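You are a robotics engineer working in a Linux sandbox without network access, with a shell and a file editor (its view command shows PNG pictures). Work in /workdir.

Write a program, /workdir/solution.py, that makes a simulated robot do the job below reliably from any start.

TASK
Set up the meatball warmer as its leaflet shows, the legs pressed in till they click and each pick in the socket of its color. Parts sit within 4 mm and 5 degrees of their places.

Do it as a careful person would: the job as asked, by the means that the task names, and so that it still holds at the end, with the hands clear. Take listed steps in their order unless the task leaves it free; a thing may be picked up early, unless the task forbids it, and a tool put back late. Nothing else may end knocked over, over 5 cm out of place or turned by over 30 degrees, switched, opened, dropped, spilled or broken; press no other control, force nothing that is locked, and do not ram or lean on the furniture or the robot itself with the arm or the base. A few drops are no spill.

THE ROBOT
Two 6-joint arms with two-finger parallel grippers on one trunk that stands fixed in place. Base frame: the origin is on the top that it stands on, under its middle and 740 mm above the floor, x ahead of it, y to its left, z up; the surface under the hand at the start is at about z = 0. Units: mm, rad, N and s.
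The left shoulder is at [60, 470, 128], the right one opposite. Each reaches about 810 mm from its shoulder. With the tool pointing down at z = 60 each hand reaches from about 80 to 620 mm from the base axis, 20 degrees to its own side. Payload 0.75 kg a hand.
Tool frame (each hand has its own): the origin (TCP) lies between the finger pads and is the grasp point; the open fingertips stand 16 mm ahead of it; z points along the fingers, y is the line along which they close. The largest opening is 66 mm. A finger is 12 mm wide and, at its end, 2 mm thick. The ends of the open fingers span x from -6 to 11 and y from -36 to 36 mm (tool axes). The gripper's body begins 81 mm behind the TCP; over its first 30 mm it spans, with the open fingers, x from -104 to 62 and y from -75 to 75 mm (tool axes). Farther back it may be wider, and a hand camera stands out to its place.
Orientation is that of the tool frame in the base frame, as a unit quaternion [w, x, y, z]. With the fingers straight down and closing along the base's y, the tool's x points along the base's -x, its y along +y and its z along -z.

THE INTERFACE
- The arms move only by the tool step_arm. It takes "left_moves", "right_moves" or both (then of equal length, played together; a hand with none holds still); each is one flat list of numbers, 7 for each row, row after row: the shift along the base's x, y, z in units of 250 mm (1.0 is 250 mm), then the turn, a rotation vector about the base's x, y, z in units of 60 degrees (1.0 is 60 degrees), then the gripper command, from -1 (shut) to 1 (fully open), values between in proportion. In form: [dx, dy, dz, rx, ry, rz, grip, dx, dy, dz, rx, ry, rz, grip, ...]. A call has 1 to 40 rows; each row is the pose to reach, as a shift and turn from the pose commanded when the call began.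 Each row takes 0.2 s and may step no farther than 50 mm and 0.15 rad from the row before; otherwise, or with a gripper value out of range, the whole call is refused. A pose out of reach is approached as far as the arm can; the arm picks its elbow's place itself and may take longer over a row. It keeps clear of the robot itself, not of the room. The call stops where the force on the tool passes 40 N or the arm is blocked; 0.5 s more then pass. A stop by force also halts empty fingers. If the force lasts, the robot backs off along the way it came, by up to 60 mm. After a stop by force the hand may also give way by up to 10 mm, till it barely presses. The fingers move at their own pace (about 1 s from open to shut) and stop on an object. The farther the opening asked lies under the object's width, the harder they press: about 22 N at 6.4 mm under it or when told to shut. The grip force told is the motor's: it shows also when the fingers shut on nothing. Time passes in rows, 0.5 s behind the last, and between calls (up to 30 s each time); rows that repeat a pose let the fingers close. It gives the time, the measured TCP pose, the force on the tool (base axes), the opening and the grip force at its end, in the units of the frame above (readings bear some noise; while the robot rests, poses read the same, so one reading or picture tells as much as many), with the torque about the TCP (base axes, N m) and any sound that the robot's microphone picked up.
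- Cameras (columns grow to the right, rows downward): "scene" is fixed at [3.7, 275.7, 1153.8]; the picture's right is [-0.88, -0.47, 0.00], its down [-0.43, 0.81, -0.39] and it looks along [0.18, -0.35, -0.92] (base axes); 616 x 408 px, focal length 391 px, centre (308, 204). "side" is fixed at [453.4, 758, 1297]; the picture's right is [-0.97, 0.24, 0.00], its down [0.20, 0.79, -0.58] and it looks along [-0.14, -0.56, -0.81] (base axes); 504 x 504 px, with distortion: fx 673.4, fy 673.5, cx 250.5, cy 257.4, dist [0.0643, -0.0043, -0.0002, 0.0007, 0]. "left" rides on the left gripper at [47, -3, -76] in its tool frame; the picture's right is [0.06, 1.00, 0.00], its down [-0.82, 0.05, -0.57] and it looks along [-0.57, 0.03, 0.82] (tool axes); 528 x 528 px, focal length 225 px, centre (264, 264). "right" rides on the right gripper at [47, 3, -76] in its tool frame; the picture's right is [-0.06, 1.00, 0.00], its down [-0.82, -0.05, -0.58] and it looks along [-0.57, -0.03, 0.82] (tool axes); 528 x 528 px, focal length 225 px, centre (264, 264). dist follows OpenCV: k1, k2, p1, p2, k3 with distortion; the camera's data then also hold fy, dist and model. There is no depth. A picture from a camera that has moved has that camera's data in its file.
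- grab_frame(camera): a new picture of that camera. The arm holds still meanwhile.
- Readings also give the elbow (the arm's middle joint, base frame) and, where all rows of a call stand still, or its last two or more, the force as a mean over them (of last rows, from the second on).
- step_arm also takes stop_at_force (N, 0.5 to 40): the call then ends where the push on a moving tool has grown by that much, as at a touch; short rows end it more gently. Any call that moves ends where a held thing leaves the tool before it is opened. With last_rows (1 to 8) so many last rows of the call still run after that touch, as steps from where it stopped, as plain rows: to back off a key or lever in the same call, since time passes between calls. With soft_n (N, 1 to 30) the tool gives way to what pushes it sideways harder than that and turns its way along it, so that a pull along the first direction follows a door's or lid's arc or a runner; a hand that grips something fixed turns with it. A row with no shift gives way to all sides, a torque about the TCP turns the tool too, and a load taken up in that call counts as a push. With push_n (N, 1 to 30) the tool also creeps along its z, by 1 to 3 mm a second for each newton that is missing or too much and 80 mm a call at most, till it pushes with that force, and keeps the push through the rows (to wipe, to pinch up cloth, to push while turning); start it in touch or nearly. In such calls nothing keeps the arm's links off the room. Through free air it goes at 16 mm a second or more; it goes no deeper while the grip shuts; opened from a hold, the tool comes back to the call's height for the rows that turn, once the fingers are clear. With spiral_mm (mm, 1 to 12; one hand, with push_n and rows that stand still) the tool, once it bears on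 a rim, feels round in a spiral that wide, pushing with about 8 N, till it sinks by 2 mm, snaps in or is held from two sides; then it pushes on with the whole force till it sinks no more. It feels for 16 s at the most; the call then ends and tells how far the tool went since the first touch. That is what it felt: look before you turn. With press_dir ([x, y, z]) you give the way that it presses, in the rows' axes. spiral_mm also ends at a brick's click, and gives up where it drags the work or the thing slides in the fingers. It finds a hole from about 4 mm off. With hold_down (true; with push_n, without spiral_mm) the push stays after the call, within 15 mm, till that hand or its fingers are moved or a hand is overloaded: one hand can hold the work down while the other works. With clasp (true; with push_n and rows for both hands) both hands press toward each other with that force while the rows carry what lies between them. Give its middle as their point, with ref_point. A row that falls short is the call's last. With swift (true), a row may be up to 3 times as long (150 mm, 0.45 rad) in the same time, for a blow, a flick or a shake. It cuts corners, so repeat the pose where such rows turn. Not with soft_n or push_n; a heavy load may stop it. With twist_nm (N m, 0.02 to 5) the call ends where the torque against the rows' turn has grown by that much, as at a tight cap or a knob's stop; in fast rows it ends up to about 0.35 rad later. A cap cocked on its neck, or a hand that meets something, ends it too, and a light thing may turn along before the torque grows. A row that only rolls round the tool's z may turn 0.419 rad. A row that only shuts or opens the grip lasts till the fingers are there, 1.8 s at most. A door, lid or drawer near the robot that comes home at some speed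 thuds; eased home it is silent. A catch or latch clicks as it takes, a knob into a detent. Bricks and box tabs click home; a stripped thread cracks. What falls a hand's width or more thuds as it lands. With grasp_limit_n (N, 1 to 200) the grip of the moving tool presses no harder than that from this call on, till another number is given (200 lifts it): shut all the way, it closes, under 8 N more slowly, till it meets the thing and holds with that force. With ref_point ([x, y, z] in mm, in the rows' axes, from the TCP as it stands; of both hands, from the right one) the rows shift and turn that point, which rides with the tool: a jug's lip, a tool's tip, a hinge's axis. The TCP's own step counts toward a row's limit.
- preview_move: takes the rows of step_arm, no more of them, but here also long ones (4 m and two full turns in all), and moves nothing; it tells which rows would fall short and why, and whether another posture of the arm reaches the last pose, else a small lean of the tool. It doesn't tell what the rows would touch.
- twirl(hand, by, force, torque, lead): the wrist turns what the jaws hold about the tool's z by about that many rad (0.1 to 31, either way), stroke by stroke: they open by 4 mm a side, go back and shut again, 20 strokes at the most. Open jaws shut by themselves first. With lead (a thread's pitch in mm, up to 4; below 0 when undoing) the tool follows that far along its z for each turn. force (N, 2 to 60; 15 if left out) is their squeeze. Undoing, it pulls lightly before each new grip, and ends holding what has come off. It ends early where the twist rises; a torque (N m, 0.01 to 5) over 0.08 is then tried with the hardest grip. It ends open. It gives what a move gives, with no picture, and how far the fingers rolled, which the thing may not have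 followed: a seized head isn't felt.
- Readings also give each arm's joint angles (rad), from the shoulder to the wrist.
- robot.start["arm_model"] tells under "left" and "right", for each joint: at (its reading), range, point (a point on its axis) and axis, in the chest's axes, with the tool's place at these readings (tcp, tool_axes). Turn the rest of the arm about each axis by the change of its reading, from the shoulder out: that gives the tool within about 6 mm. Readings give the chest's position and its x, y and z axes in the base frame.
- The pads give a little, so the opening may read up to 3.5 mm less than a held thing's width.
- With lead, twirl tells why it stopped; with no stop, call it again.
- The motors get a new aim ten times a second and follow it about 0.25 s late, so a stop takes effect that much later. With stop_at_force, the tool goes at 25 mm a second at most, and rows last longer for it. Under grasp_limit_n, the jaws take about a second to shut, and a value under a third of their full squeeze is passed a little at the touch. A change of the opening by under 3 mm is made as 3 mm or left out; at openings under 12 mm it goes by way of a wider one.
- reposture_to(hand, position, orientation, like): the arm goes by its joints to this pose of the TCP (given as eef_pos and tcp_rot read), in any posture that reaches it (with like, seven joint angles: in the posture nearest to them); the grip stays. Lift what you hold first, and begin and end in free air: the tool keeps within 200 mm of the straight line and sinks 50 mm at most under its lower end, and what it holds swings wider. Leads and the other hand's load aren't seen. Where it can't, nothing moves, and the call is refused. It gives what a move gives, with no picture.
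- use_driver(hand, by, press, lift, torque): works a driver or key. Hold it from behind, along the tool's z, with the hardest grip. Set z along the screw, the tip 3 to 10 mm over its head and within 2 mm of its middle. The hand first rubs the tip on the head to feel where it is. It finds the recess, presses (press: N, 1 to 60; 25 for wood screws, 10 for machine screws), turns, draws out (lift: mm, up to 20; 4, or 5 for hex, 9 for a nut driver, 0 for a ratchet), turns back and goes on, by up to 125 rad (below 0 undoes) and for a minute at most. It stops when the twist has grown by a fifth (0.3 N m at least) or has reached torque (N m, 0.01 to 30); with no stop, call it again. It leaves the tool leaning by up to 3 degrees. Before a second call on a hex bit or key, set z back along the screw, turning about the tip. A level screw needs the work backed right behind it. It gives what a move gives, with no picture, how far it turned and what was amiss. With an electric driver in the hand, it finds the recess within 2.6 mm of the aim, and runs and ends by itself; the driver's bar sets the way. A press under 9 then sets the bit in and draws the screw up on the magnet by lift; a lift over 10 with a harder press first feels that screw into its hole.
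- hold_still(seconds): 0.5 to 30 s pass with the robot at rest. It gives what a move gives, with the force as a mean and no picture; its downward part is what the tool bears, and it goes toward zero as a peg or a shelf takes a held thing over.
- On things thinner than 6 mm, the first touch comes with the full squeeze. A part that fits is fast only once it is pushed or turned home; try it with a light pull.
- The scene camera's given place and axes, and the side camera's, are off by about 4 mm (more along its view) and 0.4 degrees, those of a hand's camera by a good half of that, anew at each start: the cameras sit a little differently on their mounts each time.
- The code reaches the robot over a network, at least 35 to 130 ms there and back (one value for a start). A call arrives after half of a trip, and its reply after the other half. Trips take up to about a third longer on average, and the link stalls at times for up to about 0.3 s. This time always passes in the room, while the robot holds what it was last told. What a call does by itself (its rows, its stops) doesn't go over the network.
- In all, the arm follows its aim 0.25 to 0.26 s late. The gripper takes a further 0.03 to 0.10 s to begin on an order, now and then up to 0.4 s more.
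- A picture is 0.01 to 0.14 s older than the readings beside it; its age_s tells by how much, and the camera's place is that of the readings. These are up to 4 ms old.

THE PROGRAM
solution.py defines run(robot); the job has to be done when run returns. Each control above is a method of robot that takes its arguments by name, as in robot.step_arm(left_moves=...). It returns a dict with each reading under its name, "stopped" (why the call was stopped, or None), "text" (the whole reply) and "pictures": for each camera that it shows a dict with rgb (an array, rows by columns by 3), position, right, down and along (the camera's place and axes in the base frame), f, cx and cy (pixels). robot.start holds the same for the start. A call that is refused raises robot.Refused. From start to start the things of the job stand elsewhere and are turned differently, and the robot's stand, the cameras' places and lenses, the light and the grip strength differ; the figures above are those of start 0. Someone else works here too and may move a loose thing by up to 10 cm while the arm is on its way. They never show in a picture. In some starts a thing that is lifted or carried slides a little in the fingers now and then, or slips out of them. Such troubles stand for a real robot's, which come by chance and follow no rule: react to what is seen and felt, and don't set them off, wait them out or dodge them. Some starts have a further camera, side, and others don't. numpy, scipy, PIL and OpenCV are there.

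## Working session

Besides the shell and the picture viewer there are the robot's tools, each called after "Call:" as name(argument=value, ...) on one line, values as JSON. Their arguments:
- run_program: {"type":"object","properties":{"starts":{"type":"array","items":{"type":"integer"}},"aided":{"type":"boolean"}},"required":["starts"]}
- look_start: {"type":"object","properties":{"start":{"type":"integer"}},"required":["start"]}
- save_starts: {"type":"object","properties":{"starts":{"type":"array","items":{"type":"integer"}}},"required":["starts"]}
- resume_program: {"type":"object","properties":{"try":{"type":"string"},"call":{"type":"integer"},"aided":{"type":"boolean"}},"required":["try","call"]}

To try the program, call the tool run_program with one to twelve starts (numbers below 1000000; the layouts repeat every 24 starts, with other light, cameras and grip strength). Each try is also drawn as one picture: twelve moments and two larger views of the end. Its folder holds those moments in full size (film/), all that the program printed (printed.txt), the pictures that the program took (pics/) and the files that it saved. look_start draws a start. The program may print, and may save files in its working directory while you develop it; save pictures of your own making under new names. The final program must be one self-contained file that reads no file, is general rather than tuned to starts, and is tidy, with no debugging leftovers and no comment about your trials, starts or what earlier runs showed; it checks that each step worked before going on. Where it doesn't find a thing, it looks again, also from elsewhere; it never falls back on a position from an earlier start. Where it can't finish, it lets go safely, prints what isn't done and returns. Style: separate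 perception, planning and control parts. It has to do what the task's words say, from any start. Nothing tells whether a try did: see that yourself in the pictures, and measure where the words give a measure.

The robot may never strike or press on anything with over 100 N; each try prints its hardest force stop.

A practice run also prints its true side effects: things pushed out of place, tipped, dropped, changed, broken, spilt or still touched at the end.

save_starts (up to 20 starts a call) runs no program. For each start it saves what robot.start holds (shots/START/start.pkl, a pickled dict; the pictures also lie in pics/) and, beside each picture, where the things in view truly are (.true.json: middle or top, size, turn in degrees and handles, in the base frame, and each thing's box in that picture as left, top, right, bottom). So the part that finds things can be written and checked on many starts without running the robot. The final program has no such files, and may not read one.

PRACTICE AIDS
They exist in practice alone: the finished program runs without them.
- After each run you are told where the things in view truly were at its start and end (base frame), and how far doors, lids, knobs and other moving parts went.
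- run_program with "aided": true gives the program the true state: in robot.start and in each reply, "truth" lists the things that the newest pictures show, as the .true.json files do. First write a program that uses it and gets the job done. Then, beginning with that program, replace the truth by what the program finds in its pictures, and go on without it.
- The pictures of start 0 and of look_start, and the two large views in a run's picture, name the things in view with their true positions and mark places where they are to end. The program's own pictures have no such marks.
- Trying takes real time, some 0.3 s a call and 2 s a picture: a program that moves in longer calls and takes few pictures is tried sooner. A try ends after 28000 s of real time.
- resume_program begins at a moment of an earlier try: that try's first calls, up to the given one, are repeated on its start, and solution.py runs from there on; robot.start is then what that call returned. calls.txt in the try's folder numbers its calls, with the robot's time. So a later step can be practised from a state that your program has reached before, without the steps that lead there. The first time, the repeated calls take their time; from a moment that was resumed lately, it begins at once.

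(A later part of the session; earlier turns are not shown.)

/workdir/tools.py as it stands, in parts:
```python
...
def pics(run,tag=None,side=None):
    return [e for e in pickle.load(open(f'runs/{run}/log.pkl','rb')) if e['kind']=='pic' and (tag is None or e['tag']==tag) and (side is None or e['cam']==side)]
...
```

```bash
cd /workdir; ls; wc -l src/*; cat src/a_geometry.py
```

```text
ba.py
ba2.py
ba3.py
dev.py
edge.py
fing.py
kfit.py
kfit2.py
kin.py
lib0.py
pics
plot.py
runs
shots
solution.py
src
start0
t1.py
tmp
tools.py
vis.py
  150 src/a_geometry.py
  125 src/b_shapes.py
  256 src/c_vision.py
  531 total
"""Sets up the meatball warmer: cups, tea lights, legs, ring, pot, lid and picks, in that order.

Both arms are first calibrated against the warmer's board. Every part is then found by fitting a
model of its edges to the hand cameras' pictures, taken with a planned grasp, measured again in
the fingers, set into its place and checked there.

Lengths are in mm. A pose is a 4 x 4 matrix; a twist is a shift followed by a rotation vector.
"""
from dataclasses import dataclass, field

import cv2
import numpy as np
from scipy.optimize import least_squares, linear_sum_assignment
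from scipy.spatial.transform import Rotation

# --------------------------------------------------------------------------------------------
# Geometry and kinematics
# --------------------------------------------------------------------------------------------

DEG = np.pi / 180
UP = np.array([0.0, 0.0, 1.0])
DOWN = np.diag([-1.0, 1.0, -1.0])


def rot_x(angle):
    c, s = np.cos(angle), np.sin(angle)
    return np.array([[1.0, 0, 0], [0, c, -s], [0, s, c]])


def rot_y(angle):
    c, s = np.cos(angle), np.sin(angle)
    return np.array([[c, 0, s], [0, 1.0, 0], [-s, 0, c]])


def rot_z(angle):
    c, s = np.cos(angle), np.sin(angle)
    return np.array([[c, -s, 0], [s, c, 0], [0, 0, 1.0]])


def rotation(vector):
    return cv2.Rodrigues(np.array(vector, float))[0]


def rotation_vector(matrix):
    return Rotation.from_matrix(matrix).as_rotvec()


def pose(position=(0, 0, 0), axes=np.eye(3)):
    result = np.eye(4)
    result[:3, :3], result[:3, 3] = axes, position
    return result


def inverse(frame):
    return pose(-frame[:3, 3] @ frame[:3, :3], frame[:3, :3].T)


def apply(frame, points):
    return np.asarray(points, float) @ frame[:3, :3].T + frame[:3, 3]


def from_twist(twist):
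    return pose(twist[:3], rotation(twist[3:]))


def to_twist(frame):
    return np.r_[frame[:3, 3], rotation_vector(frame[:3, :3])]


def shifted(frame, shift):
    return pose(frame[:3, 3] + shift, frame[:3, :3])


def raised(frame, height):
    return shifted(frame, UP * height)


def turned(frame, angle):
    """The frame turned about its own z."""
    return frame @ pose(axes=rot_z(angle))


def unit(vector):
    return vector / (np.linalg.norm(vector, axis=-1, keepdims=True) + 1e-12)


def wrap(angle, period=2 * np.pi):
    return (angle + period / 2) % period - period / 2


def heading(vector):
    return np.arctan2(vector[1], vector[0])


def tilt_of(frame):
    return np.arccos(np.clip(frame[2, 2], -1, 1))


def swing(start, end):
    """The smallest rotation that takes one direction into another."""
    axis = np.cross(start, end)
    return rotation(unit(axis) * np.arctan2(np.linalg.norm(axis), start @ end))


def levelled(frame):
    return pose(frame[:3, 3], swing(frame[:3, 2], UP) @ frame[:3, :3])


def flat_distance(a, b):
    return np.linalg.norm(a[:2, 3] - b[:2, 3])


def tool_axes(yaw, lean=0.0):
    """Fingers down, then leaning away from the hand camera, towards the heading yaw."""
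    return rot_z(yaw) @ rot_y(-lean) @ DOWN


SHOULDERS = {"left": np.array([60.0, 470, 128]), "right": np.array([60.0, -470, 128])}
UPPER_ARM = np.array([60.0, 0, 300])
FOREARM, HAND = 300.0, 199.8
MAX_OPENING = 66.0
# Narrower than the true ranges: clear of the stops, the stretched elbow and the straight wrist.
JOINT_LOW = np.array([-1.6, -1.7, 0.45, -2.9, 0.25, -2.95])
JOINT_HIGH = np.array([1.6, 1.15, 3.0, 2.9, 2.1, 2.95])


def forward(side, joints):
    """The tool's pose at these six joint angles."""
    upper = rot_z(joints[0]) @ rot_y(joints[1])
    fore = upper @ rot_y(joints[2])
    axes = fore @ rot_z(joints[3]) @ rot_y(joints[4]) @ rot_z(joints[5])
    return pose(SHOULDERS[side] + upper @ UPPER_ARM + FOREARM * fore[:, 2] + HAND * axes[:, 2], axes)


def solve_joints(side, tool):
    """Joint angles for a tool pose, elbow up; the arm is stretched where the pose is too far."""
    wrist = tool[:3, 3] - HAND * tool[:3, 2] - SHOULDERS[side]
    upper, kink = np.linalg.norm(UPPER_ARM), np.arctan2(UPPER_ARM[0], UPPER_ARM[2])
    bend = np.arccos(np.clip((wrist @ wrist - upper**2 - FOREARM**2) / (2 * upper * FOREARM), -1, 1))
    waist = heading(wrist)
    shoulder = (np.arctan2(np.hypot(wrist[0], wrist[1]), wrist[2]) - kink
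                - np.arctan2(FOREARM * np.sin(bend), upper + FOREARM * np.cos(bend)))
    rest = (rot_z(waist) @ rot_y(shoulder + bend + kink)).T @ tool[:3, :3]
    return np.array([waist, shoulder, bend + kink, heading(rest[:, 2]),
                     np.arccos(np.clip(rest[2, 2], -1, 1)), np.arctan2(rest[2, 1], -rest[2, 0])])


def joint_room(joints):
    """How far the joints are from the nearest of their limits; below zero, beyond one."""
    return min((joints - JOINT_LOW).min(), (JOINT_HIGH - joints).min())
```

```bash
cd /workdir; cat src/b_shapes.py; cat src/c_vision.py
```

```text
# --------------------------------------------------------------------------------------------
# Perception: models of the parts
# --------------------------------------------------------------------------------------------

def edge_circle(x, y, z, radius, contrast=0):
    """Edge samples (point, tangent, contrast); contrast is 1 if brighter inside, -1 if darker."""
    count = int(np.clip(radius * 2.2, 8, 64))
    angle = (np.arange(count) + 0.5) * 2 * np.pi / count
    c, s, zero = np.cos(angle), np.sin(angle), np.zeros(count)
    return np.c_[x + radius * c, y + radius * s, zero + z, -s, c, zero, zero + contrast]


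def edge_line(start, end, count=None):
    start, end = np.array(start, float), np.array(end, float)
    count = count or int(np.clip(np.linalg.norm(end - start) / 3.5, 2, 20))
    along = (np.arange(count)[:, None] + 0.5) / count
    return np.c_[start + along * (end - start), np.tile(unit(end - start), (count, 1)), np.zeros(count)]


def disc_points(z, radii, count=12):
    angle = np.arange(count) * 2 * np.pi / count
    return np.vstack([np.c_[r * np.cos(angle + k), r * np.sin(angle + k), np.full(count, z)]
                      for k, r in enumerate(radii)])


def spread_round(radius, count):
    return [radius * rot_z(2 * np.pi * k / count)[:2, 0] for k in range(count)]


@dataclass
class Shape:
    """A rigid thing as the cameras see it, in its own frame."""
    lines: list = field(default_factory=list)   # edge samples that don't depend on the viewpoint
    tubes: list = field(default_factory=list)   # upright: x, y, inner and outer radius, bottom, top
    boxes: list = field(default_factory=list)   # lowest and highest corner

    def edges(self, eye):
        """The edge samples that can be seen from a point."""
        samples = list(self.lines)
        for tube in self.tubes:
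            samples += self._flanks(tube, eye)
        for low, high in self.boxes:
            samples += self._box_edges(np.array(low, float), np.array(high, float), eye)
        samples = np.vstack(samples)
        return samples[~self.hides(samples[:, :3], eye)]

    def hides(self, points, eye, slack=0.35):
        """Which points the thing covers, seen from the eye."""
        hidden = np.zeros(len(points), bool)
        rays = eye - points + 1e-9
        for x, y, inner, outer, bottom, top in self.tubes:
            ends = (np.array([[bottom + slack], [top - slack]]) - points[:, 2]) / rays[:, 2]
            enter, leave = np.sort(np.clip(ends, 0, 1), axis=0)
            offset, flat = points[:, :2] - [x, y], rays[:, :2]
            nearest = np.clip(-(offset * flat).sum(1) / (flat * flat).sum(1), enter, leave)
            near, first, last = (np.linalg.norm(offset + t[:, None] * flat, axis=1)
                                 for t in (nearest, enter, leave))
            through_wall = np.maximum(first, last) > inner + slack if inner else True
            hidden |= (leave > enter) & (near < outer - slack) & through_wall
        for low, high in self.boxes:
            a, b = (np.add(low, slack) - points) / rays, (np.subtract(high, slack) - points) / rays
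            hidden |= np.maximum(np.minimum(a, b).max(1), 0) < np.minimum(np.maximum(a, b).min(1), 1)
        return hidden

    @staticmethod
    def _flanks(tube, eye):
        x, y, _, radius, bottom, top = tube
        offset = eye[:2] - [x, y]
        distance = np.linalg.norm(offset)
        if top - bottom < 8 or distance < 1.3 * radius:
            return []
        angles = heading(offset) + np.arccos(radius / distance) * np.array([-1, 1])
        return [edge_line([*foot, bottom + 1], [*foot, top - 1])
                for foot in np.c_[x + radius * np.cos(angles), y + radius * np.sin(angles)]]

    @staticmethod
    def _box_edges(low, high, eye):
        lines = []
        facing, corner = np.array([eye < low, eye > high]), np.array([low, high])
        for along, a, b in ((0, 1, 2), (1, 2, 0), (2, 0, 1)):
            for i, j in ((0, 0), (0, 1), (1, 0), (1, 1)):
                if facing[i, a] != facing[j, b]:
                    ends = corner.copy()
                    ends[:, a], ends[:, b] = corner[i, a], corner[j, b]
                    lines.append(edge_line(*ends))
        return lines


def finger_shape(opening):
    """The outlines of both fingertips, in the tool's frame."""
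    lines = []
    for side in (-1, 1):
        tip, toe, heel, back = (np.array([[8.6, 1.5, 16.05], [-1.4, 0, 16.2], [-26.3, 6.9, -52.3],
                                          [15.5, 17.7, -19.7]]) + [0, opening / 2, 0]) * [1, side, 1]
        end = np.array([tip[0], toe[1], tip[2]])
        lines += [edge_line(toe + 0.05 * (heel - toe), toe + 0.8 * (heel - toe)),
                  edge_line(tip + 0.08 * (back - tip), back, 20),
                  edge_line(end + 0.15 * (toe - end), toe + 0.15 * (end - toe), 6)]
    return Shape(lines)


# The board's frame: on the table under its middle, x away from the lettering.
BOARD_HALF, BOARD_TOP = np.array([89.8, 134.8]), 20.0
CUP_SEATS = [np.array([8.0, y]) for y in (27, -27)]
LEG_SEATS, LEG_SOCKET_TOP = spread_round(66, 3), 34.4
PICK_SEATS, PICK_SOCKET_TOP = [np.array([x, y]) for y in (-115.0, 115.0) for x in (55, 0, -55)], 48.5


def board_shape():
    corners = [[*(BOARD_HALF * sign), BOARD_TOP] for sign in ((1, 1), (-1, 1), (-1, -1), (1, -1))]
    shape = Shape([edge_line(corners[k - 1], corners[k]) for k in range(4)])
    for seat in CUP_SEATS:
        shape.lines += [edge_circle(*seat, 24.3, 26.45, 1)[::2], edge_circle(*seat, 24.3, 24.4, -1)[::2]]
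    for seat in LEG_SEATS:
        shape.lines += [edge_circle(*seat, LEG_SOCKET_TOP, 9.3, 1), edge_circle(*seat, 33.5, 4.7, -1)]
        shape.tubes.append((*seat, 4.7, 9.3, 27, LEG_SOCKET_TOP))
    for seat in PICK_SEATS:
        shape.lines += [edge_circle(*seat, PICK_SOCKET_TOP, 8.4), edge_circle(*seat, 46.4, 2.3, -1)]
        shape.tubes.append((*seat, 5.5, 8.4, BOARD_TOP, PICK_SOCKET_TOP))
    return shape


BOARD = board_shape()


# --------------------------------------------------------------------------------------------
# Perception: pictures and model fitting
# --------------------------------------------------------------------------------------------

def camera_pose(picture):
    """Where a picture's camera is said to be."""
    u, _, v = np.linalg.svd(np.array([picture["right"], picture["down"], picture["along"]], float).T)
    return pose(picture["position"], u @ v)


class View:
    """A picture with the pose of its camera and the part of it that is free to use."""
    DIRECTIONS = 8

    def __init__(self, picture, camera=None):
        self.rgb = np.asarray(picture["rgb"])
        self.camera = camera_pose(picture) if camera is None else camera
        self.focal = np.array([picture["f"], picture.get("fy", picture["f"])])
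        self.centre = np.array([picture["cx"], picture["cy"]]) - 0.5
        self.distortion = picture.get("dist")
        self.tone = cv2.GaussianBlur(np.sqrt(self.rgb.astype(np.float32) + 8), (0, 0), 0.7)
        self.free = np.zeros(self.rgb.shape[:2], np.uint8)
        self.free[3:-3, 3:-3] = 1
        self.gain = np.ones(3)
        self.blockers = []
        self._edge_maps = None

    def project(self, points):
        local = (np.asarray(points, float) - self.camera[:3, 3]) @ self.camera[:3, :3]
        flat = local[..., :2] / np.maximum(local[..., 2:], 1e-3)
        if self.distortion is not None:
            square = (flat * flat).sum(-1, keepdims=True)
            flat = flat * (1 + self.distortion[0] * square + self.distortion[1] * square**2)
        return np.clip(flat * self.focal + self.centre, -5000, 5000)

    def index(self, pixels):
        height, width = self.free.shape
        whole = np.rint(pixels).astype(int)
        return np.clip(whole[..., 1], 0, height - 1), np.clip(whole[..., 0], 0, width - 1)

    def sees(self, points):
        """Which points lie in the free part of the picture, behind none of the known things."""
        seen = self.free[self.index(self.project(points))] > 0
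        for shape, frame in self.blockers:
            back = inverse(frame)
            seen &= ~shape.hides(apply(back, points), apply(back, self.camera[:3, 3]), -0.8)
        return seen

    def mask_fingers(self, tool, opening):
        for side in (-1, 1):
            tip = [[10, -1, 17], [-3, -1, 17], [-29, 5, -53], [17, 19, -20], [-29, 30, -53], [23, 30, -40]]
            root = [[x, y, z] for x in (-28, 26) for y in (6, 45) for z in (-45, -70)]
            for corners in (tip, root):
                points = apply(tool, (np.array(corners) + [0, opening / 2, 0]) * [1, side, 1])
                cv2.fillConvexPoly(self.free, cv2.convexHull(self.project(points).astype(np.int32)), 0)

    def colours(self, points):
        """White-balanced colours at these points."""
        return np.maximum(self.tone[self.index(self.project(points))]**2 - 8, 0) * self.gain + 3

    def edge_maps(self):
        """Per direction, how near each pixel is to an edge that runs across it."""
        if self._edge_maps is None:
            soft = cv2.GaussianBlur(self.tone, (0, 0), 0.8)
            across, down = cv2.Sobel(soft, -1, 1, 0) / 8, cv2.Sobel(soft, -1, 0, 1) / 8
            maps = []
            for angle in np.arange(self.DIRECTIONS) * np.pi / self.DIRECTIONS:
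                slope = np.linalg.norm(across * float(np.cos(angle)) + down * float(np.sin(angle)), axis=2)
                near = cv2.dilate(slope**2 / (slope**2 + 0.1), np.ones((2, 2)))
                maps.append(cv2.GaussianBlur(near, (0, 0), 1.3) * self.free)
            self._edge_maps = np.array(maps)
        return self._edge_maps

    def outline(self, shape, frame):
        """A shape's edge samples with their pixels and their normals in the picture."""
        samples = shape.edges(apply(inverse(frame), self.camera[:3, 3]))
        points = apply(frame, samples[:, :3])
        pixels = self.project(points)
        tangents = unit(self.project(points + 0.1 * samples[:, 3:6] @ frame[:3, :3].T) - pixels)
        return samples, pixels, np.c_[-tangents[:, 1], tangents[:, 0]]

    def match(self, shape, frame, reach):
        """For each sample in sight, the likeliest edge within reach pixels along its normal."""
        samples, pixels, normals = self.outline(shape, frame)
        seen = self.sees(apply(frame, samples[:, :3]))
        samples, pixels, normals = samples[seen], pixels[seen], normals[seen]
        if not seen.any():
            return Matches(self, samples[:, :3], pixels, normals, np.zeros(0), np.zeros(0), len(seen))
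        steps = np.arange(-reach - 0.5, reach + 0.6, 0.5)
        profile = 0
        for aside in (-1, 0, 1):
            start = pixels + aside * normals[:, ::-1] * [1, -1]
            grid = (start[:, None] + steps[None, :, None] * normals[:, None]).astype(np.float32)
            profile = profile + cv2.remap(self.tone, grid[..., 0], grid[..., 1], cv2.INTER_CUBIC,
                                          borderMode=cv2.BORDER_REPLICATE) / 3
        steps, slope = steps[1:-1], profile[:, 2:] - profile[:, :-2]
        strength = np.where(samples[:, 6:] * slope.sum(2) > 0, 0, np.linalg.norm(slope, axis=2))
        peak = np.zeros(strength.shape, bool)
        peak[:, 1:-1] = (strength[:, 1:-1] >= strength[:, :-2]) & (strength[:, 1:-1] > strength[:, 2:])
        merit = peak * strength / (strength + 1) * np.exp(-(steps / reach)**2)
        row, best = np.arange(len(merit)), np.clip(merit.argmax(1), 1, len(steps) - 2)
        before, at, after = (strength[row, best + k] for k in (-1, 0, 1))
        miss = steps[best] + 0.25 * np.clip((before - after) / (before - 2 * at + after - 1e-9), -1, 1)
        weight = peak[row, best] * at**2 / (at**2 + 0.2)
        return Matches(self, samples[:, :3], pixels + miss[:, None] * normals, normals, weight, miss, len(seen))


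@dataclass
class Matches:
    view: View
    points: np.ndarray
    pixels: np.ndarray
    normals: np.ndarray
    weights: np.ndarray
    misses: np.ndarray
    expected: int

    def linearise(self, frame):
        """Misses in pixels, and how they change with a twist of the frame."""
        points = apply(frame, self.points)
        pixels = self.view.project(points)
        slope = np.stack([((self.view.project(points + 0.05 * axis) - pixels) * self.normals).sum(1) / 0.05
                          for axis in frame[:3, :3].T], axis=1)
        return ((pixels - self.pixels) * self.normals).sum(1), np.c_[slope, np.cross(self.points, slope)]


@dataclass
class Fit:
    frame: np.ndarray
    score: float              # the share of the edges in sight that were found
    in_sight: float           # the share of the edges that were in sight
    information: np.ndarray


def spread(shift, turn):
    """A covariance of twists from standard deviations in mm and in degrees."""
    return np.diag(np.r_[np.broadcast_to(shift, 3), np.broadcast_to(turn, 3) * DEG]**2)


def refine(views, shape, frame, prior, covariance, reaches=(5, 3, 2, 2)):
    """Moves a shape onto the edges near it, held back by a prior pose."""
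    stiffness = np.linalg.inv(covariance)
    information = np.zeros((6, 6))
    for reach in reaches:
        matches = [view.match(shape, frame, reach) for view in views]
        for _ in range(3):
            miss, slope = (np.concatenate(parts) for parts in zip(*(m.linearise(frame) for m in matches)))
            weight = np.concatenate([m.weights for m in matches]) / (1 + (4 * miss / reach)**2) * 4 / reach
            information = slope.T @ (weight[:, None] * slope)
            pull = slope.T @ (weight * miss) + stiffness @ to_twist(inverse(prior) @ frame)
            frame = frame @ from_twist(-np.linalg.solve(information + stiffness, pull))
    matches = [view.match(shape, frame, 2) for view in views]
    seen = sum(len(m.weights) for m in matches)
    found = sum((m.weights * np.exp(-m.misses**2)).sum() for m in matches)
    return Fit(frame, found / (seen + 4), seen / sum(m.expected for m in matches), information)


def rough_scores(views, shape, frame, twists):
    """How well a shape lies on edges at many poses near one frame."""
    turns = Rotation.from_rotvec(twists[:, 3:]).as_matrix()
    total, count = np.zeros(len(twists)), np.zeros(len(twists))
    expected = 0
    for view in views:
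        samples, _, normals = view.outline(shape, frame)
        keep = np.linspace(0, len(samples) - 1, min(len(samples), 160)).astype(int)
        direction = np.rint(heading(normals[keep].T) / np.pi * view.DIRECTIONS).astype(int) % view.DIRECTIONS
        points = samples[keep, :3] @ turns.transpose(0, 2, 1) + twists[:, None, :3]
        index = view.index(view.project(apply(frame, points)))
        total += view.edge_maps()[(direction, *index)].sum(1)
        count += view.free[index].sum(1)
        expected += len(keep)
    return total / (count + 0.15 * expected)


def track(views, shape, prior, covariance, tries=1500, starts=4):
    """The best fit of a shape within the given uncertainty round a pose."""
    random = np.random.default_rng(0)
    root = np.linalg.cholesky(covariance).T
    twists = random.normal(size=(tries, 6)) @ root
    for scale in (0.35, 0.15, 0):
        best = twists[np.argsort(-rough_scores(views, shape, prior, twists))[:16]]
        twists = np.repeat(best, 30, axis=0) + scale * random.normal(size=(480, 6)) @ root
    frames = [prior] + [prior @ from_twist(twist) for twist in best[::16 // starts]]
    fits = [refine(views, shape, frame, prior, covariance) for frame in frames]
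    stiffness = np.linalg.inv(covariance)

    def merit(fit):
        away = to_twist(inverse(prior) @ fit.frame)
        return fit.score - 0.002 * away @ stiffness @ away
    return max(fits, key=merit)


# --------------------------------------------------------------------------------------------
# Perception: calibration of the arms against the board
# --------------------------------------------------------------------------------------------

class Calibration:
    """The board's pose and the errors of both arms, from all hand pictures of the board.

    The unknowns are the board's x, y and yaw and, for each arm, six joint offsets, a shift of the
    hand and a turn of the camera on it.
    """
    ARM_SPREAD = np.r_[np.array([1.2, 0.4, 0.4, 3, 3, 3]) * DEG, 0.7, 0.7, 0.7, np.full(3, 0.15 * DEG)]
    SPREAD = np.r_[10, 10, 1.5 * DEG, ARM_SPREAD, ARM_SPREAD]
    SLICES = {"left": slice(3, 15), "right": slice(15, 27)}
    NOISE = spread(0.25, 0.07)

    def __init__(self, board, mounts):
        self.mounts = mounts
        self.prior = np.r_[board[:2, 3], heading(board[:, 0]), np.zeros(24)]
        self.values = self.prior.copy()
        self.covariance = np.diag(self.SPREAD**2)
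        self.sightings = []

    def board(self, values=None):
        x, y, yaw = (self.values if values is None else values)[:3]
        return pose([x, y, 0], rot_z(yaw))

    def tool(self, side, joints, values=None):
        """The true pose of the tool at these joint readings."""
        errors = (self.values if values is None else values)[self.SLICES[side]]
        return forward(side, joints + errors[:6]) @ pose(errors[6:9])

    def joints(self, side, tool):
        """The joint readings at which the tool truly has this pose."""
        errors = self.values[self.SLICES[side]]
        return solve_joints(side, tool @ pose(-errors[6:9])) - errors[:6]

    def camera(self, side, joints, values=None):
        errors = (self.values if values is None else values)[self.SLICES[side]]
        return self.tool(side, joints, values) @ self.mounts[side] @ pose(axes=rotation(errors[9:]))

    def board_uncertainty(self, side, joints):
        """The covariance of where the board appears to a hand camera."""
        def appears(values):
            return inverse(self.camera(side, joints, values)) @ self.board(values)
        back = inverse(appears(self.values))
        slope = np.array([to_twist(back @ appears(self.values + step)) / step.sum()
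                          for step in np.diag(self.SPREAD * 1e-3)]).T
        return slope @ self.covariance @ slope.T + 4 * self.NOISE

    def add(self, side, joints, seen, information):
        """Takes in the board's pose as seen in a camera's frame."""
        error = np.linalg.inv(information + 1e-6 * np.eye(6)) + self.NOISE
        self.sightings.append((side, joints, inverse(seen), np.linalg.cholesky(np.linalg.inv(error)).T))
        result = least_squares(self._misses, self.values, x_scale=self.SPREAD, loss="soft_l1", f_scale=2.5,
                               max_nfev=8)
        self.values, self.covariance = result.x, np.linalg.inv(result.jac.T @ result.jac)

    def _misses(self, values):
        board = self.board(values)
        misses = [weight @ to_twist(back @ inverse(self.camera(side, joints, values)) @ board)
                  for side, joints, back, weight in self.sightings]
        return np.concatenate([(values - self.prior) / self.SPREAD, *misses])
```

```bash
cd /workdir; cat dev.py; cat tools.py; cat t1.py; cat lib0.py; cat solution.py | tail -120
```

```text
import glob, pickle, json, sys
exec(''.join(open(f).read() for f in sorted(glob.glob('/workdir/src/[a-e]_*.py'))))
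from tools import montage, pics, bgr
np.set_printoptions(suppress=True,linewidth=200,precision=2)
def reading_pose(r,side):
    w,x,y,z=r[side+'_tcp_rot']; return pose(r[side+'_eef_pos'],Rotation.from_quat([x,y,z,w]).as_matrix())
def draw(v,items,scale=2,crop=None,gamma=1):
    im=cv2.resize((255*(v.rgb[:,:,::-1]/255.)**gamma).astype(np.uint8),None,fx=scale,fy=scale,interpolation=cv2.INTER_CUBIC); allp=[]
    for k,(sh,fr) in enumerate(items):
        S,px,n=v.outline(sh,fr); ok=v.sees(apply(fr,S[:,:3])); allp.append(px)
        for u,o in zip((px+.5)*scale-.5,ok):
            if o: cv2.circle(im,(int(round(u[0])),int(round(u[1]))),1,[(0,255,0),(255,0,255),(255,255,0)][k%3],-1)
    if crop:
        c=np.clip((allp[0].min(0)+allp[0].max(0))/2*scale,crop//2,np.array(im.shape[1::-1])-crop//2).astype(int); im=im[c[1]-crop//2:c[1]+crop//2,c[0]-crop//2:c[0]+crop//2]
    return im
def calibrate_old(run,guess):
    P=pics(run); given={}; mounts={}
    for side in ('left','right'):
        E=[e for e in P if e['cam']==side]
        given[side]=from_twist(np.mean([to_twist(inverse(reading_pose(e['r'],side))@camera_pose(e['pic'])) for e in E],0))
        V=[View(e['pic'],given[side]) for e in E if e['tag']=='board'][:3]
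        f=track(V,finger_shape(66),np.eye(4),spread(3,0.02)); mounts[side]=inverse(f.frame)@given[side]
    cal=Calibration(guess,mounts)
    def view(e):
        side=e['cam']; q=solve_joints(side,camera_pose(e['pic'])@inverse(given[side])); v=View(e['pic'],cal.camera(side,q)); v.mask_fingers(cal.tool(side,q),e['r'][side+'_width']); v.q=q; return v
    B=[e for e in P if e['tag']=='board']; n=len(B)//2
    for e in B[:8]+B[n:n+8]:
        v=view(e); f=track([v],BOARD,cal.board(),cal.board_uncertainty(e['cam'],v.q),4000)
        if f.score>.5: cal.add(e['cam'],v.q,inverse(v.camera)@f.frame,f.information)
        else: print('miss',f.score)
    return cal,view,P
import cv2, numpy as np, pickle, json, glob, os
def montage(files, cols, out, scale=1.0, labels=None):
    ims=[cv2.imread(f) if isinstance(f,str) else f for f in files]
    h=max(i.shape[0] for i in ims); w=max(i.shape[1] for i in ims)
    rows=(len(ims)+cols-1)//cols
    M=np.zeros((rows*h,cols*w,3),np.uint8)
    for k,i in enumerate(ims):
        i=i.copy()
        if labels: cv2.putText(i,str(labels[k]),(5,20),0,0.7,(0,255,255),2)
        M[k//cols*h:k//cols*h+i.shape[0],k%cols*w:k%cols*w+i.shape[1]]=i
    if scale!=1: M=cv2.resize(M,None,fx=scale,fy=scale,interpolation=cv2.INTER_AREA if scale<1 else cv2.INTER_CUBIC)
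    cv2.imwrite(out,M)
def pics(run,tag=None,side=None):
    return [e for e in pickle.load(open(f'runs/{run}/log.pkl','rb')) if e['kind']=='pic' and (tag is None or e['tag']==tag) and (side is None or e['cam']==side)]
def bgr(e): return np.ascontiguousarray(e['pic']['rgb'][:,:,::-1])
from dev import *
import time
for run,g in (('005_start0',[338,-45,0]),('006_start8',[335,0,0]),('006_start3',[335,-45,0])):
    t=time.time(); cal,view,P=calibrate_old(run,pose(g)); v=cal.values
    print(run,time.time()-t,v[:2],v[2]/DEG,*[(v[s][:6]/DEG,v[s][6:9],v[s][9:]/DEG) for s in cal.SLICES.values()],sep='\n  ')
    E=[]
    for e in P:
        if e['tag']=='board':
            w=view(e); f=refine([w],BOARD,cal.board(),cal.board(),spread(2,1)); E.append(to_twist(inverse(cal.board())@f.frame)/np.r_[1,1,1,DEG,DEG,DEG])
    print(np.sqrt(np.mean(np.square(E),0)))
import time, pickle
LOG=[]
class Arm:
    def __init__(s,robot,side):
        s.r=robot; s.side=side; s.last=robot.start; s.g=1.0
        s.p,s.R=s.read()
    def read(s): return np.array(s.last[s.side+'_eef_pos'],float), q2R(s.last[s.side+'_tcp_rot'])
    def go(s,p,R=None,g=None,step=40,hold=1,quiet=True,**kw):
        p=np.array(p,float); R=s.R if R is None else R; g=s.g if g is None else g
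        d=p-s.p; w=logR(R@s.R.T)
        n=int(max(1,np.ceil(np.linalg.norm(d)/step),np.ceil(np.linalg.norm(w)/0.14)))
        for i in range(1,n+1):
            if not ok(s.side,s.p+d*i/n,rv(w*i/n)@s.R):
                print('UNREACH',s.side,p,i,n,ik(s.side,s.p+d*i/n,rv(w*i/n)@s.R)); return None
        rows=[]
        for i in list(range(1,n+1))+[n]*hold:
            rows+=list(d*i/n/250)+list(w*i/n/np.radians(60))+[g]
        s.last=s.r.step_arm(**{s.side+'_moves':[float(x) for x in rows]},**kw)
        s.p,s.R,s.g=p,R,g
        rp,rR=s.read()
        if not quiet: print(s.side,'cmd',p.round(1),'err',(rp-p).round(1),np.degrees(logR(rR@R.T)).round(1),'F',s.last[s.side+'_force'],'w',s.last[s.side+'_width'],'stop',s.last['stopped'])
        LOG.append(dict(kind='move',side=s.side,cp=p,cR=R,r={k:v for k,v in s.last.items() if k!='pictures'}))
        if s.last['stopped'] or 'out of reach' in s.last['text']: s.p,s.R=rp,rR
        return s.last
    def snap(s,tag='',cam=None):
        cam=cam or s.side
        r=s.r.grab_frame(camera=cam)
        LOG.append(dict(kind='pic',tag=tag,side=s.side,cam=cam,pic=r['pictures'][cam],truth=r.get('truth'),r={k:v for k,v in s.last.items() if k!='pictures'},cp=s.p,cR=s.R))
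def save(): pickle.dump(LOG,open('log.pkl','wb'))
import numpy as np
from scipy.spatial.transform import Rotation as Rot
DOWN=np.array([[-1.,0,0],[0,1,0],[0,0,-1]])
def q2R(q): return Rot.from_quat([q[1],q[2],q[3],q[0]]).as_matrix()
def rv(v): return Rot.from_rotvec(v).as_matrix()
def logR(R): return Rot.from_matrix(R).as_rotvec()
def rz(a): c,s=np.cos(a),np.sin(a); return np.array([[c,-s,0],[s,c,0],[0,0,1.]])
def ry(a): c,s=np.cos(a),np.sin(a); return np.array([[c,0,s],[0,1.,0],[-s,0,c]])
def rx(a): c,s=np.cos(a),np.sin(a); return np.array([[1.,0,0],[0,c,-s],[0,s,c]])
def Rz(d): return rz(np.radians(d))
def Ry(d): return ry(np.radians(d))
def Rx(d): return rx(np.radians(d))
SH={'left':np.array([60,470,128.]),'right':np.array([60,-470,128.])}
HAND=199.8
LIM=np.array([[-3.05,3.05],[-1.815,1.2217],[0.2,3.1],[-3.05,3.05],[-1.83,2.199],[-3.05,3.05]])
def joints(side,q7):
    q=np.array(q7,float)[[0,1,3,4,5,6]]
    return q*np.array([-1,1,1,-1,1,-1]) if side=='left' else q
def fk(side,q,full=False):
    R0=rz(q[0]); R1=R0@ry(q[1]); e=SH[side]+R1@[60,0,300.]
    R2=R1@ry(q[2]); w=e+R2@[0,0,300.]
    R3=R2@rz(q[3]); R4=R3@ry(q[4]); R=R4@rz(q[5])
    p=w+HAND*R[:,2]
    if full: return p,R,[SH[side],SH[side],e,w,w,w],[R0[:,2],R1[:,1],R2[:,1],R3[:,2],R4[:,1],R[:,2]]
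    return p,R
def ik(side,p,R):
    w=np.asarray(p)-HAND*R[:,2]-SH[side]
    a=np.hypot(60,300); d=np.linalg.norm(w)
    c=(d*d-a*a-9e4)/(600*a)
    if abs(c)>1: return None
    b=np.arccos(c); o=np.arctan2(60,300)
    q0=np.arctan2(w[1],w[0]); q1=np.arctan2(np.hypot(w[0],w[1]),w[2])-np.arctan2(300*np.sin(b),a+300*np.cos(b))-o
    M=(rz(q0)@ry(q1+b+o)).T@R
    return np.array([q0,q1,b+o,np.arctan2(M[1,2],M[0,2]),np.arccos(np.clip(M[2,2],-1,1)),np.arctan2(M[2,1],-M[2,0])])
def ok(side,p,R):
    q=ik(side,p,R)
    return q is not None and (q>LIM[:,0]+0.03).all() and (q<LIM[:,1]-0.03).all() and q[2]>0.33
import time, pickle
LOG=[]
class Arm:
    def __init__(s,robot,side):
        s.r=robot; s.side=side; s.last=robot.start; s.g=1.0
        s.p,s.R=s.read()
    def read(s): return np.array(s.last[s.side+'_eef_pos'],float), q2R(s.last[s.side+'_tcp_rot'])
    def go(s,p,R=None,g=None,step=40,hold=1,quiet=True,**kw):
        p=np.array(p,float); R=s.R if R is None else R; g=s.g if g is None else g
        d=p-s.p; w=logR(R@s.R.T)
        n=int(max(1,np.ceil(np.linalg.norm(d)/step),np.ceil(np.linalg.norm(w)/0.14)))
        for i in range(1,n+1):
            if not ok(s.side,s.p+d*i/n,rv(w*i/n)@s.R):
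                print('UNREACH',s.side,p,i,n,ik(s.side,s.p+d*i/n,rv(w*i/n)@s.R)); return None
        rows=[]
        for i in list(range(1,n+1))+[n]*hold:
            rows+=list(d*i/n/250)+list(w*i/n/np.radians(60))+[g]
        s.last=s.r.step_arm(**{s.side+'_moves':[float(x) for x in rows]},**kw)
        s.p,s.R,s.g=p,R,g
        rp,rR=s.read()
        if not quiet: print(s.side,'cmd',p.round(1),'err',(rp-p).round(1),np.degrees(logR(rR@R.T)).round(1),'F',s.last[s.side+'_force'],'w',s.last[s.side+'_width'],'stop',s.last['stopped'])
        LOG.append(dict(kind='move',side=s.side,cp=p,cR=R,r={k:v for k,v in s.last.items() if k!='pictures'}))
        if s.last['stopped'] or 'out of reach' in s.last['text']: s.p,s.R=rp,rR
        return s.last
    def snap(s,tag='',cam=None):
        cam=cam or s.side
        r=s.r.grab_frame(camera=cam)
        LOG.append(dict(kind='pic',tag=tag,side=s.side,cam=cam,pic=r['pictures'][cam],truth=r.get('truth'),r={k:v for k,v in s.last.items() if k!='pictures'},cp=s.p,cR=s.R))
def save(): pickle.dump(LOG,open('log.pkl','wb'))
def run(robot):
    L=Arm(robot,'left'); Rr=Arm(robot,'right')
    out=open('out.txt','w')
    try:
        Rr.go([330,-200,230],DOWN)
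        for k in range(5):
            r=robot.hold_still(seconds=0.5) if k%2 else Rr.go(Rr.p,hold=0)
            a=robot.grab_frame(camera='right')['pictures']['right']['position']
            b=robot.grab_frame(camera='right')['pictures']['right']['position']
            print(r['right_eef_pos'],r['right_joint angles'],a,b,file=out)
        L.go([330,250,300],DOWN); L.go([330,190,330],Rz(-90)@Ry(-60)@DOWN)
        Rr.go([330,-110,200],DOWN)
        L.snap('grip')
        Rr.go([330,-110,200],Rz(90)@DOWN); L.snap('grip')
        Rr.go([330,-110,200],Rz(0)@DOWN,g=-0.6); L.snap('grip')
        Rr.go([330,-110,200],Rz(-90)@DOWN); L.snap('grip')
        Rr.go([330,-110,200],DOWN,g=1)
        L.go([330,250,300],DOWN)
        Rr.go([330,-300,200],DOWN)
        def prev(A,p,R):
            d=np.array(p)-A.p; w=logR(R@A.R.T); rows=[]
            rows+=list(d*[1,1,0]/250)+list(w/np.radians(60))+[1]
            rows+=list(d/250)+list(w/np.radians(60))+[1]
            r=robot.preview_move(**{A.side+'_moves':[float(x) for x in rows]})
            return r
        r=prev(Rr,[150,0,25],DOWN); print(r,file=out)
        for yaw in (0,90,-90):
            print('yaw',yaw,file=out)
            for x in (200,170,140,110):
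                print(x,[('B' if 'body' in t else 'S' if 'stretch' in t else 'x' if 'short' in t else '.') for y in (-250,-150,-80,0,60) for t in [prev(Rr,[x,y,25],Rz(yaw)@DOWN)['text']]],file=out)
        for p in ([188,-524,25],[128,-359,20],[191,-435,25],[141,-361,20]):
            for pitch in (0,-25):
                az=np.degrees(np.arctan2(p[1]+470,p[0]-60))
                print(p,pitch,[('B' if 'body' in t else 'S' if 'stretch' in t else 'x' if 'short' in t else '.') for yaw in (-135,-90,-45,0,45,90,135) for t in [prev(Rr,p,Rz(az)@Ry(-pitch)@Rz(yaw)@DOWN)['text']]],file=out)
        print(prev(Rr,[188,-524,25],DOWN)['text'],file=out)
        print(prev(Rr,[300,-300,25],DOWN)['text'],file=out)
    finally: save(); out.close()
```

```bash
cd /workdir; ls runs runs/005_start0 tmp | head -120; cat shots/0/pics/000_scene.true.json | head -60; python3 -c "
from dev import *
for run in ('005_start0','005_start24','005_start48'):
    P=pics(run,'part'); print(run,len(P),[(e['cam'][0],np.round(e['pic']['position']).tolist()) for e in P])
"
```

```text
runs:
002_start1
004_start0
005_start0
005_start24
005_start48
006_start1
006_start3
006_start8
007_start0

runs/005_start0:
calls.txt
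film
film.png
log.pkl
pics
printed.txt
solution.py

tmp:
D.pkl
V.pkl
m.png
poses.pkl
poses2.pkl
{"time_s": 0.0, "things": [{"name": "candle cup", "centre": [122.0, -248.0, 7.0], "size": [46.0, 46.0, 14.0], "yaw": -115.0, "tilt": 0, "foot_top_z": [0.0, 14.0], "box": [346, 188, 360, 202]}, {"name": "tea light", "centre": [393.0, -476.0, 21.0], "size": [38.0, 38.0, 21.0], "yaw": -21.0, "tilt": 0, "foot_top_z": [10.0, 31.0], "box": [306, 102, 317, 114]}, {"name": "candle cup", "centre": [309.0, -440.0, 17.0], "size": [46.0, 46.0, 14.0], "yaw": 90.0, "tilt": 0, "foot_top_z": [10.0, 24.0], "box": [322, 119, 335, 132]}, {"name": "tea light", "centre": [458.0, -472.0, 21.0], "size": [38.0, 38.0, 21.0], "yaw": -166.0, "tilt": 0, "foot_top_z": [10.0, 31.0], "box": [289, 95, 300, 108]}, {"name": "pot ring", "centre": [239.0, 340.0, 15.0], "size": [135.0, 137.0, 9.0], "yaw": -67.0, "tilt": 0, "foot_top_z": [10.0, 19.0], "box": [195, 324, 246, 377]}, {"name": "small pot", "centre": [434.0, 280.0, 45.0], "size": [157.0, 116.0, 69.0], "yaw": -90.0, "tilt": 0, "foot_top_z": [10.0, 79.0], "box": [146, 265, 195, 320]}, {"name": "pot lid", "centre": [314.0, 180.0, 31.0], "size": [118.0, 118.0, 42.0], "yaw": 90.0, "tilt": 0, "foot_top_z": [10.0, 52.0], "box": [209, 264, 250, 305]}, {"name": "green pick", "centre": [274.0, -322.0, 16.0], "size": [12.0, 12.0, 125.0], "yaw": -101.0, "tilt": 90, "foot_top_z": [10.0, 22.0], "box": [313, 141, 332, 171]}, {"name": "white pick", "centre": [314.0, -322.0, 16.0], "size": [12.0, 12.0, 125.0], "yaw": -101.0, "tilt": 90, "foot_top_z": [10.0, 22.0], "box": [302, 136, 321, 166]}, {"name": "red pick", "centre": [354.0, -322.0, 16.0], "size": [12.0, 12.0, 125.0], "yaw": -101.0, "tilt": 90, "foot_top_z": [10.0, 22.0], "box": [291, 131, 311, 161]}, {"name": "orange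 pick", "centre": [394.0, -322.0, 16.0], "size": [12.0, 12.0, 125.0], "yaw": -101.0, "tilt": 90, "foot_top_z": [10.0, 22.0], "box": [281, 126, 300, 156]}, {"name": "blue pick", "centre": [434.0, -322.0, 16.0], "size": [12.0, 12.0, 125.0], "yaw": -101.0, "tilt": 90, "foot_top_z": [10.0, 22.0], "box": [270, 122, 290, 151]}, {"name": "yellow pick", "centre": [474.0, -322.0, 16.0], "size": [12.0, 12.0, 125.0], "yaw": -101.0, "tilt": 90, "foot_top_z": [10.0, 22.0], "box": [260, 117, 280, 146]}, {"name": "leg", "centre": [219.0, -255.0, 46.0], "size": [15.0, 15.0, 71.0], "yaw": 90.0, "tilt": 0, "foot_top_z": [10.0, 81.0], "box": [325, 169, 330, 180]}, {"name": "leg", "centre": [219.0, -310.0, 46.0], "size": [15.0, 15.0, 71.0], "yaw": 90.0, "tilt": 0, "foot_top_z": [10.0, 81.0], "box": [333, 155, 338, 167]}, {"name": "leg", "centre": [219.0, -365.0, 46.0], "size": [15.0, 15.0, 71.0], "yaw": 90.0, "tilt": 0, "foot_top_z": [10.0, 81.0], "box": [340, 142, 346, 154]}]}005_start0 19 [('r', [199.0, -258.0, 187.0]), ('r', [127.0, -259.0, 163.0]), ('r', [226.0, -444.0, 157.0]), ('r', [326.0, -328.0, 171.0]), ('r', [362.0, -400.0, 145.0]), ('r', [291.0, -296.0, 130.0]), ('r', [285.0, -444.0, 162.0]), ('r', [223.0, -445.0, 124.0]), ('r', [364.0, -478.0, 168.0]), ('r', [296.0, -479.0, 116.0]), ('l', [212.0, 325.0, 211.0]), ('l', [220.0, 327.0, 166.0]), ('l', [180.0, 414.0, 158.0]), ('l', [139.0, 383.0, 132.0]), ('l', [285.0, 168.0, 221.0]), ('l', [241.0, 277.0, 151.0]), ('l', [399.0, 268.0, 284.0]), ('l', [284.0, 267.0, 205.0]), ('l', [341.0, 408.0, 206.0])]
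005_start24 19 [('r', [198.0, -261.0, 186.0]), ('r', [128.0, -261.0, 165.0]), ('r', [226.0, -444.0, 156.0]), ('r', [328.0, -330.0, 173.0]), ('r', [365.0, -400.0, 147.0]), ('r', [292.0, -298.0, 131.0]), ('r', [284.0, -446.0, 162.0]), ('r', [224.0, -445.0, 124.0]), ('r', [369.0, -481.0, 168.0]), ('r', [299.0, -482.0, 118.0]), ('l', [213.0, 333.0, 214.0]), ('l', [221.0, 332.0, 168.0]), ('l', [181.0, 420.0, 159.0]), ('l', [138.0, 390.0, 135.0]), ('l', [283.0, 172.0, 225.0]), ('l', [244.0, 280.0, 152.0]), ('l', [396.0, 272.0, 283.0]), ('l', [283.0, 273.0, 206.0]), ('l', [344.0, 412.0, 206.0])]
005_start48 19 [('r', [197.0, -259.0, 186.0]), ('r', [126.0, -259.0, 164.0]), ('r', [224.0, -444.0, 157.0]), ('r', [326.0, -328.0, 173.0]), ('r', [362.0, -402.0, 146.0]), ('r', [290.0, -297.0, 131.0]), ('r', [282.0, -445.0, 163.0]), ('r', [222.0, -446.0, 125.0]), ('r', [367.0, -478.0, 167.0]), ('r', [297.0, -479.0, 118.0]), ('l', [213.0, 325.0, 212.0]), ('l', [222.0, 325.0, 165.0]), ('l', [177.0, 414.0, 159.0]), ('l', [135.0, 382.0, 136.0]), ('l', [284.0, 167.0, 224.0]), ('l', [240.0, 274.0, 153.0]), ('l', [397.0, 265.0, 285.0]), ('l', [282.0, 265.0, 206.0]), ('l', [339.0, 406.0, 208.0])]
```

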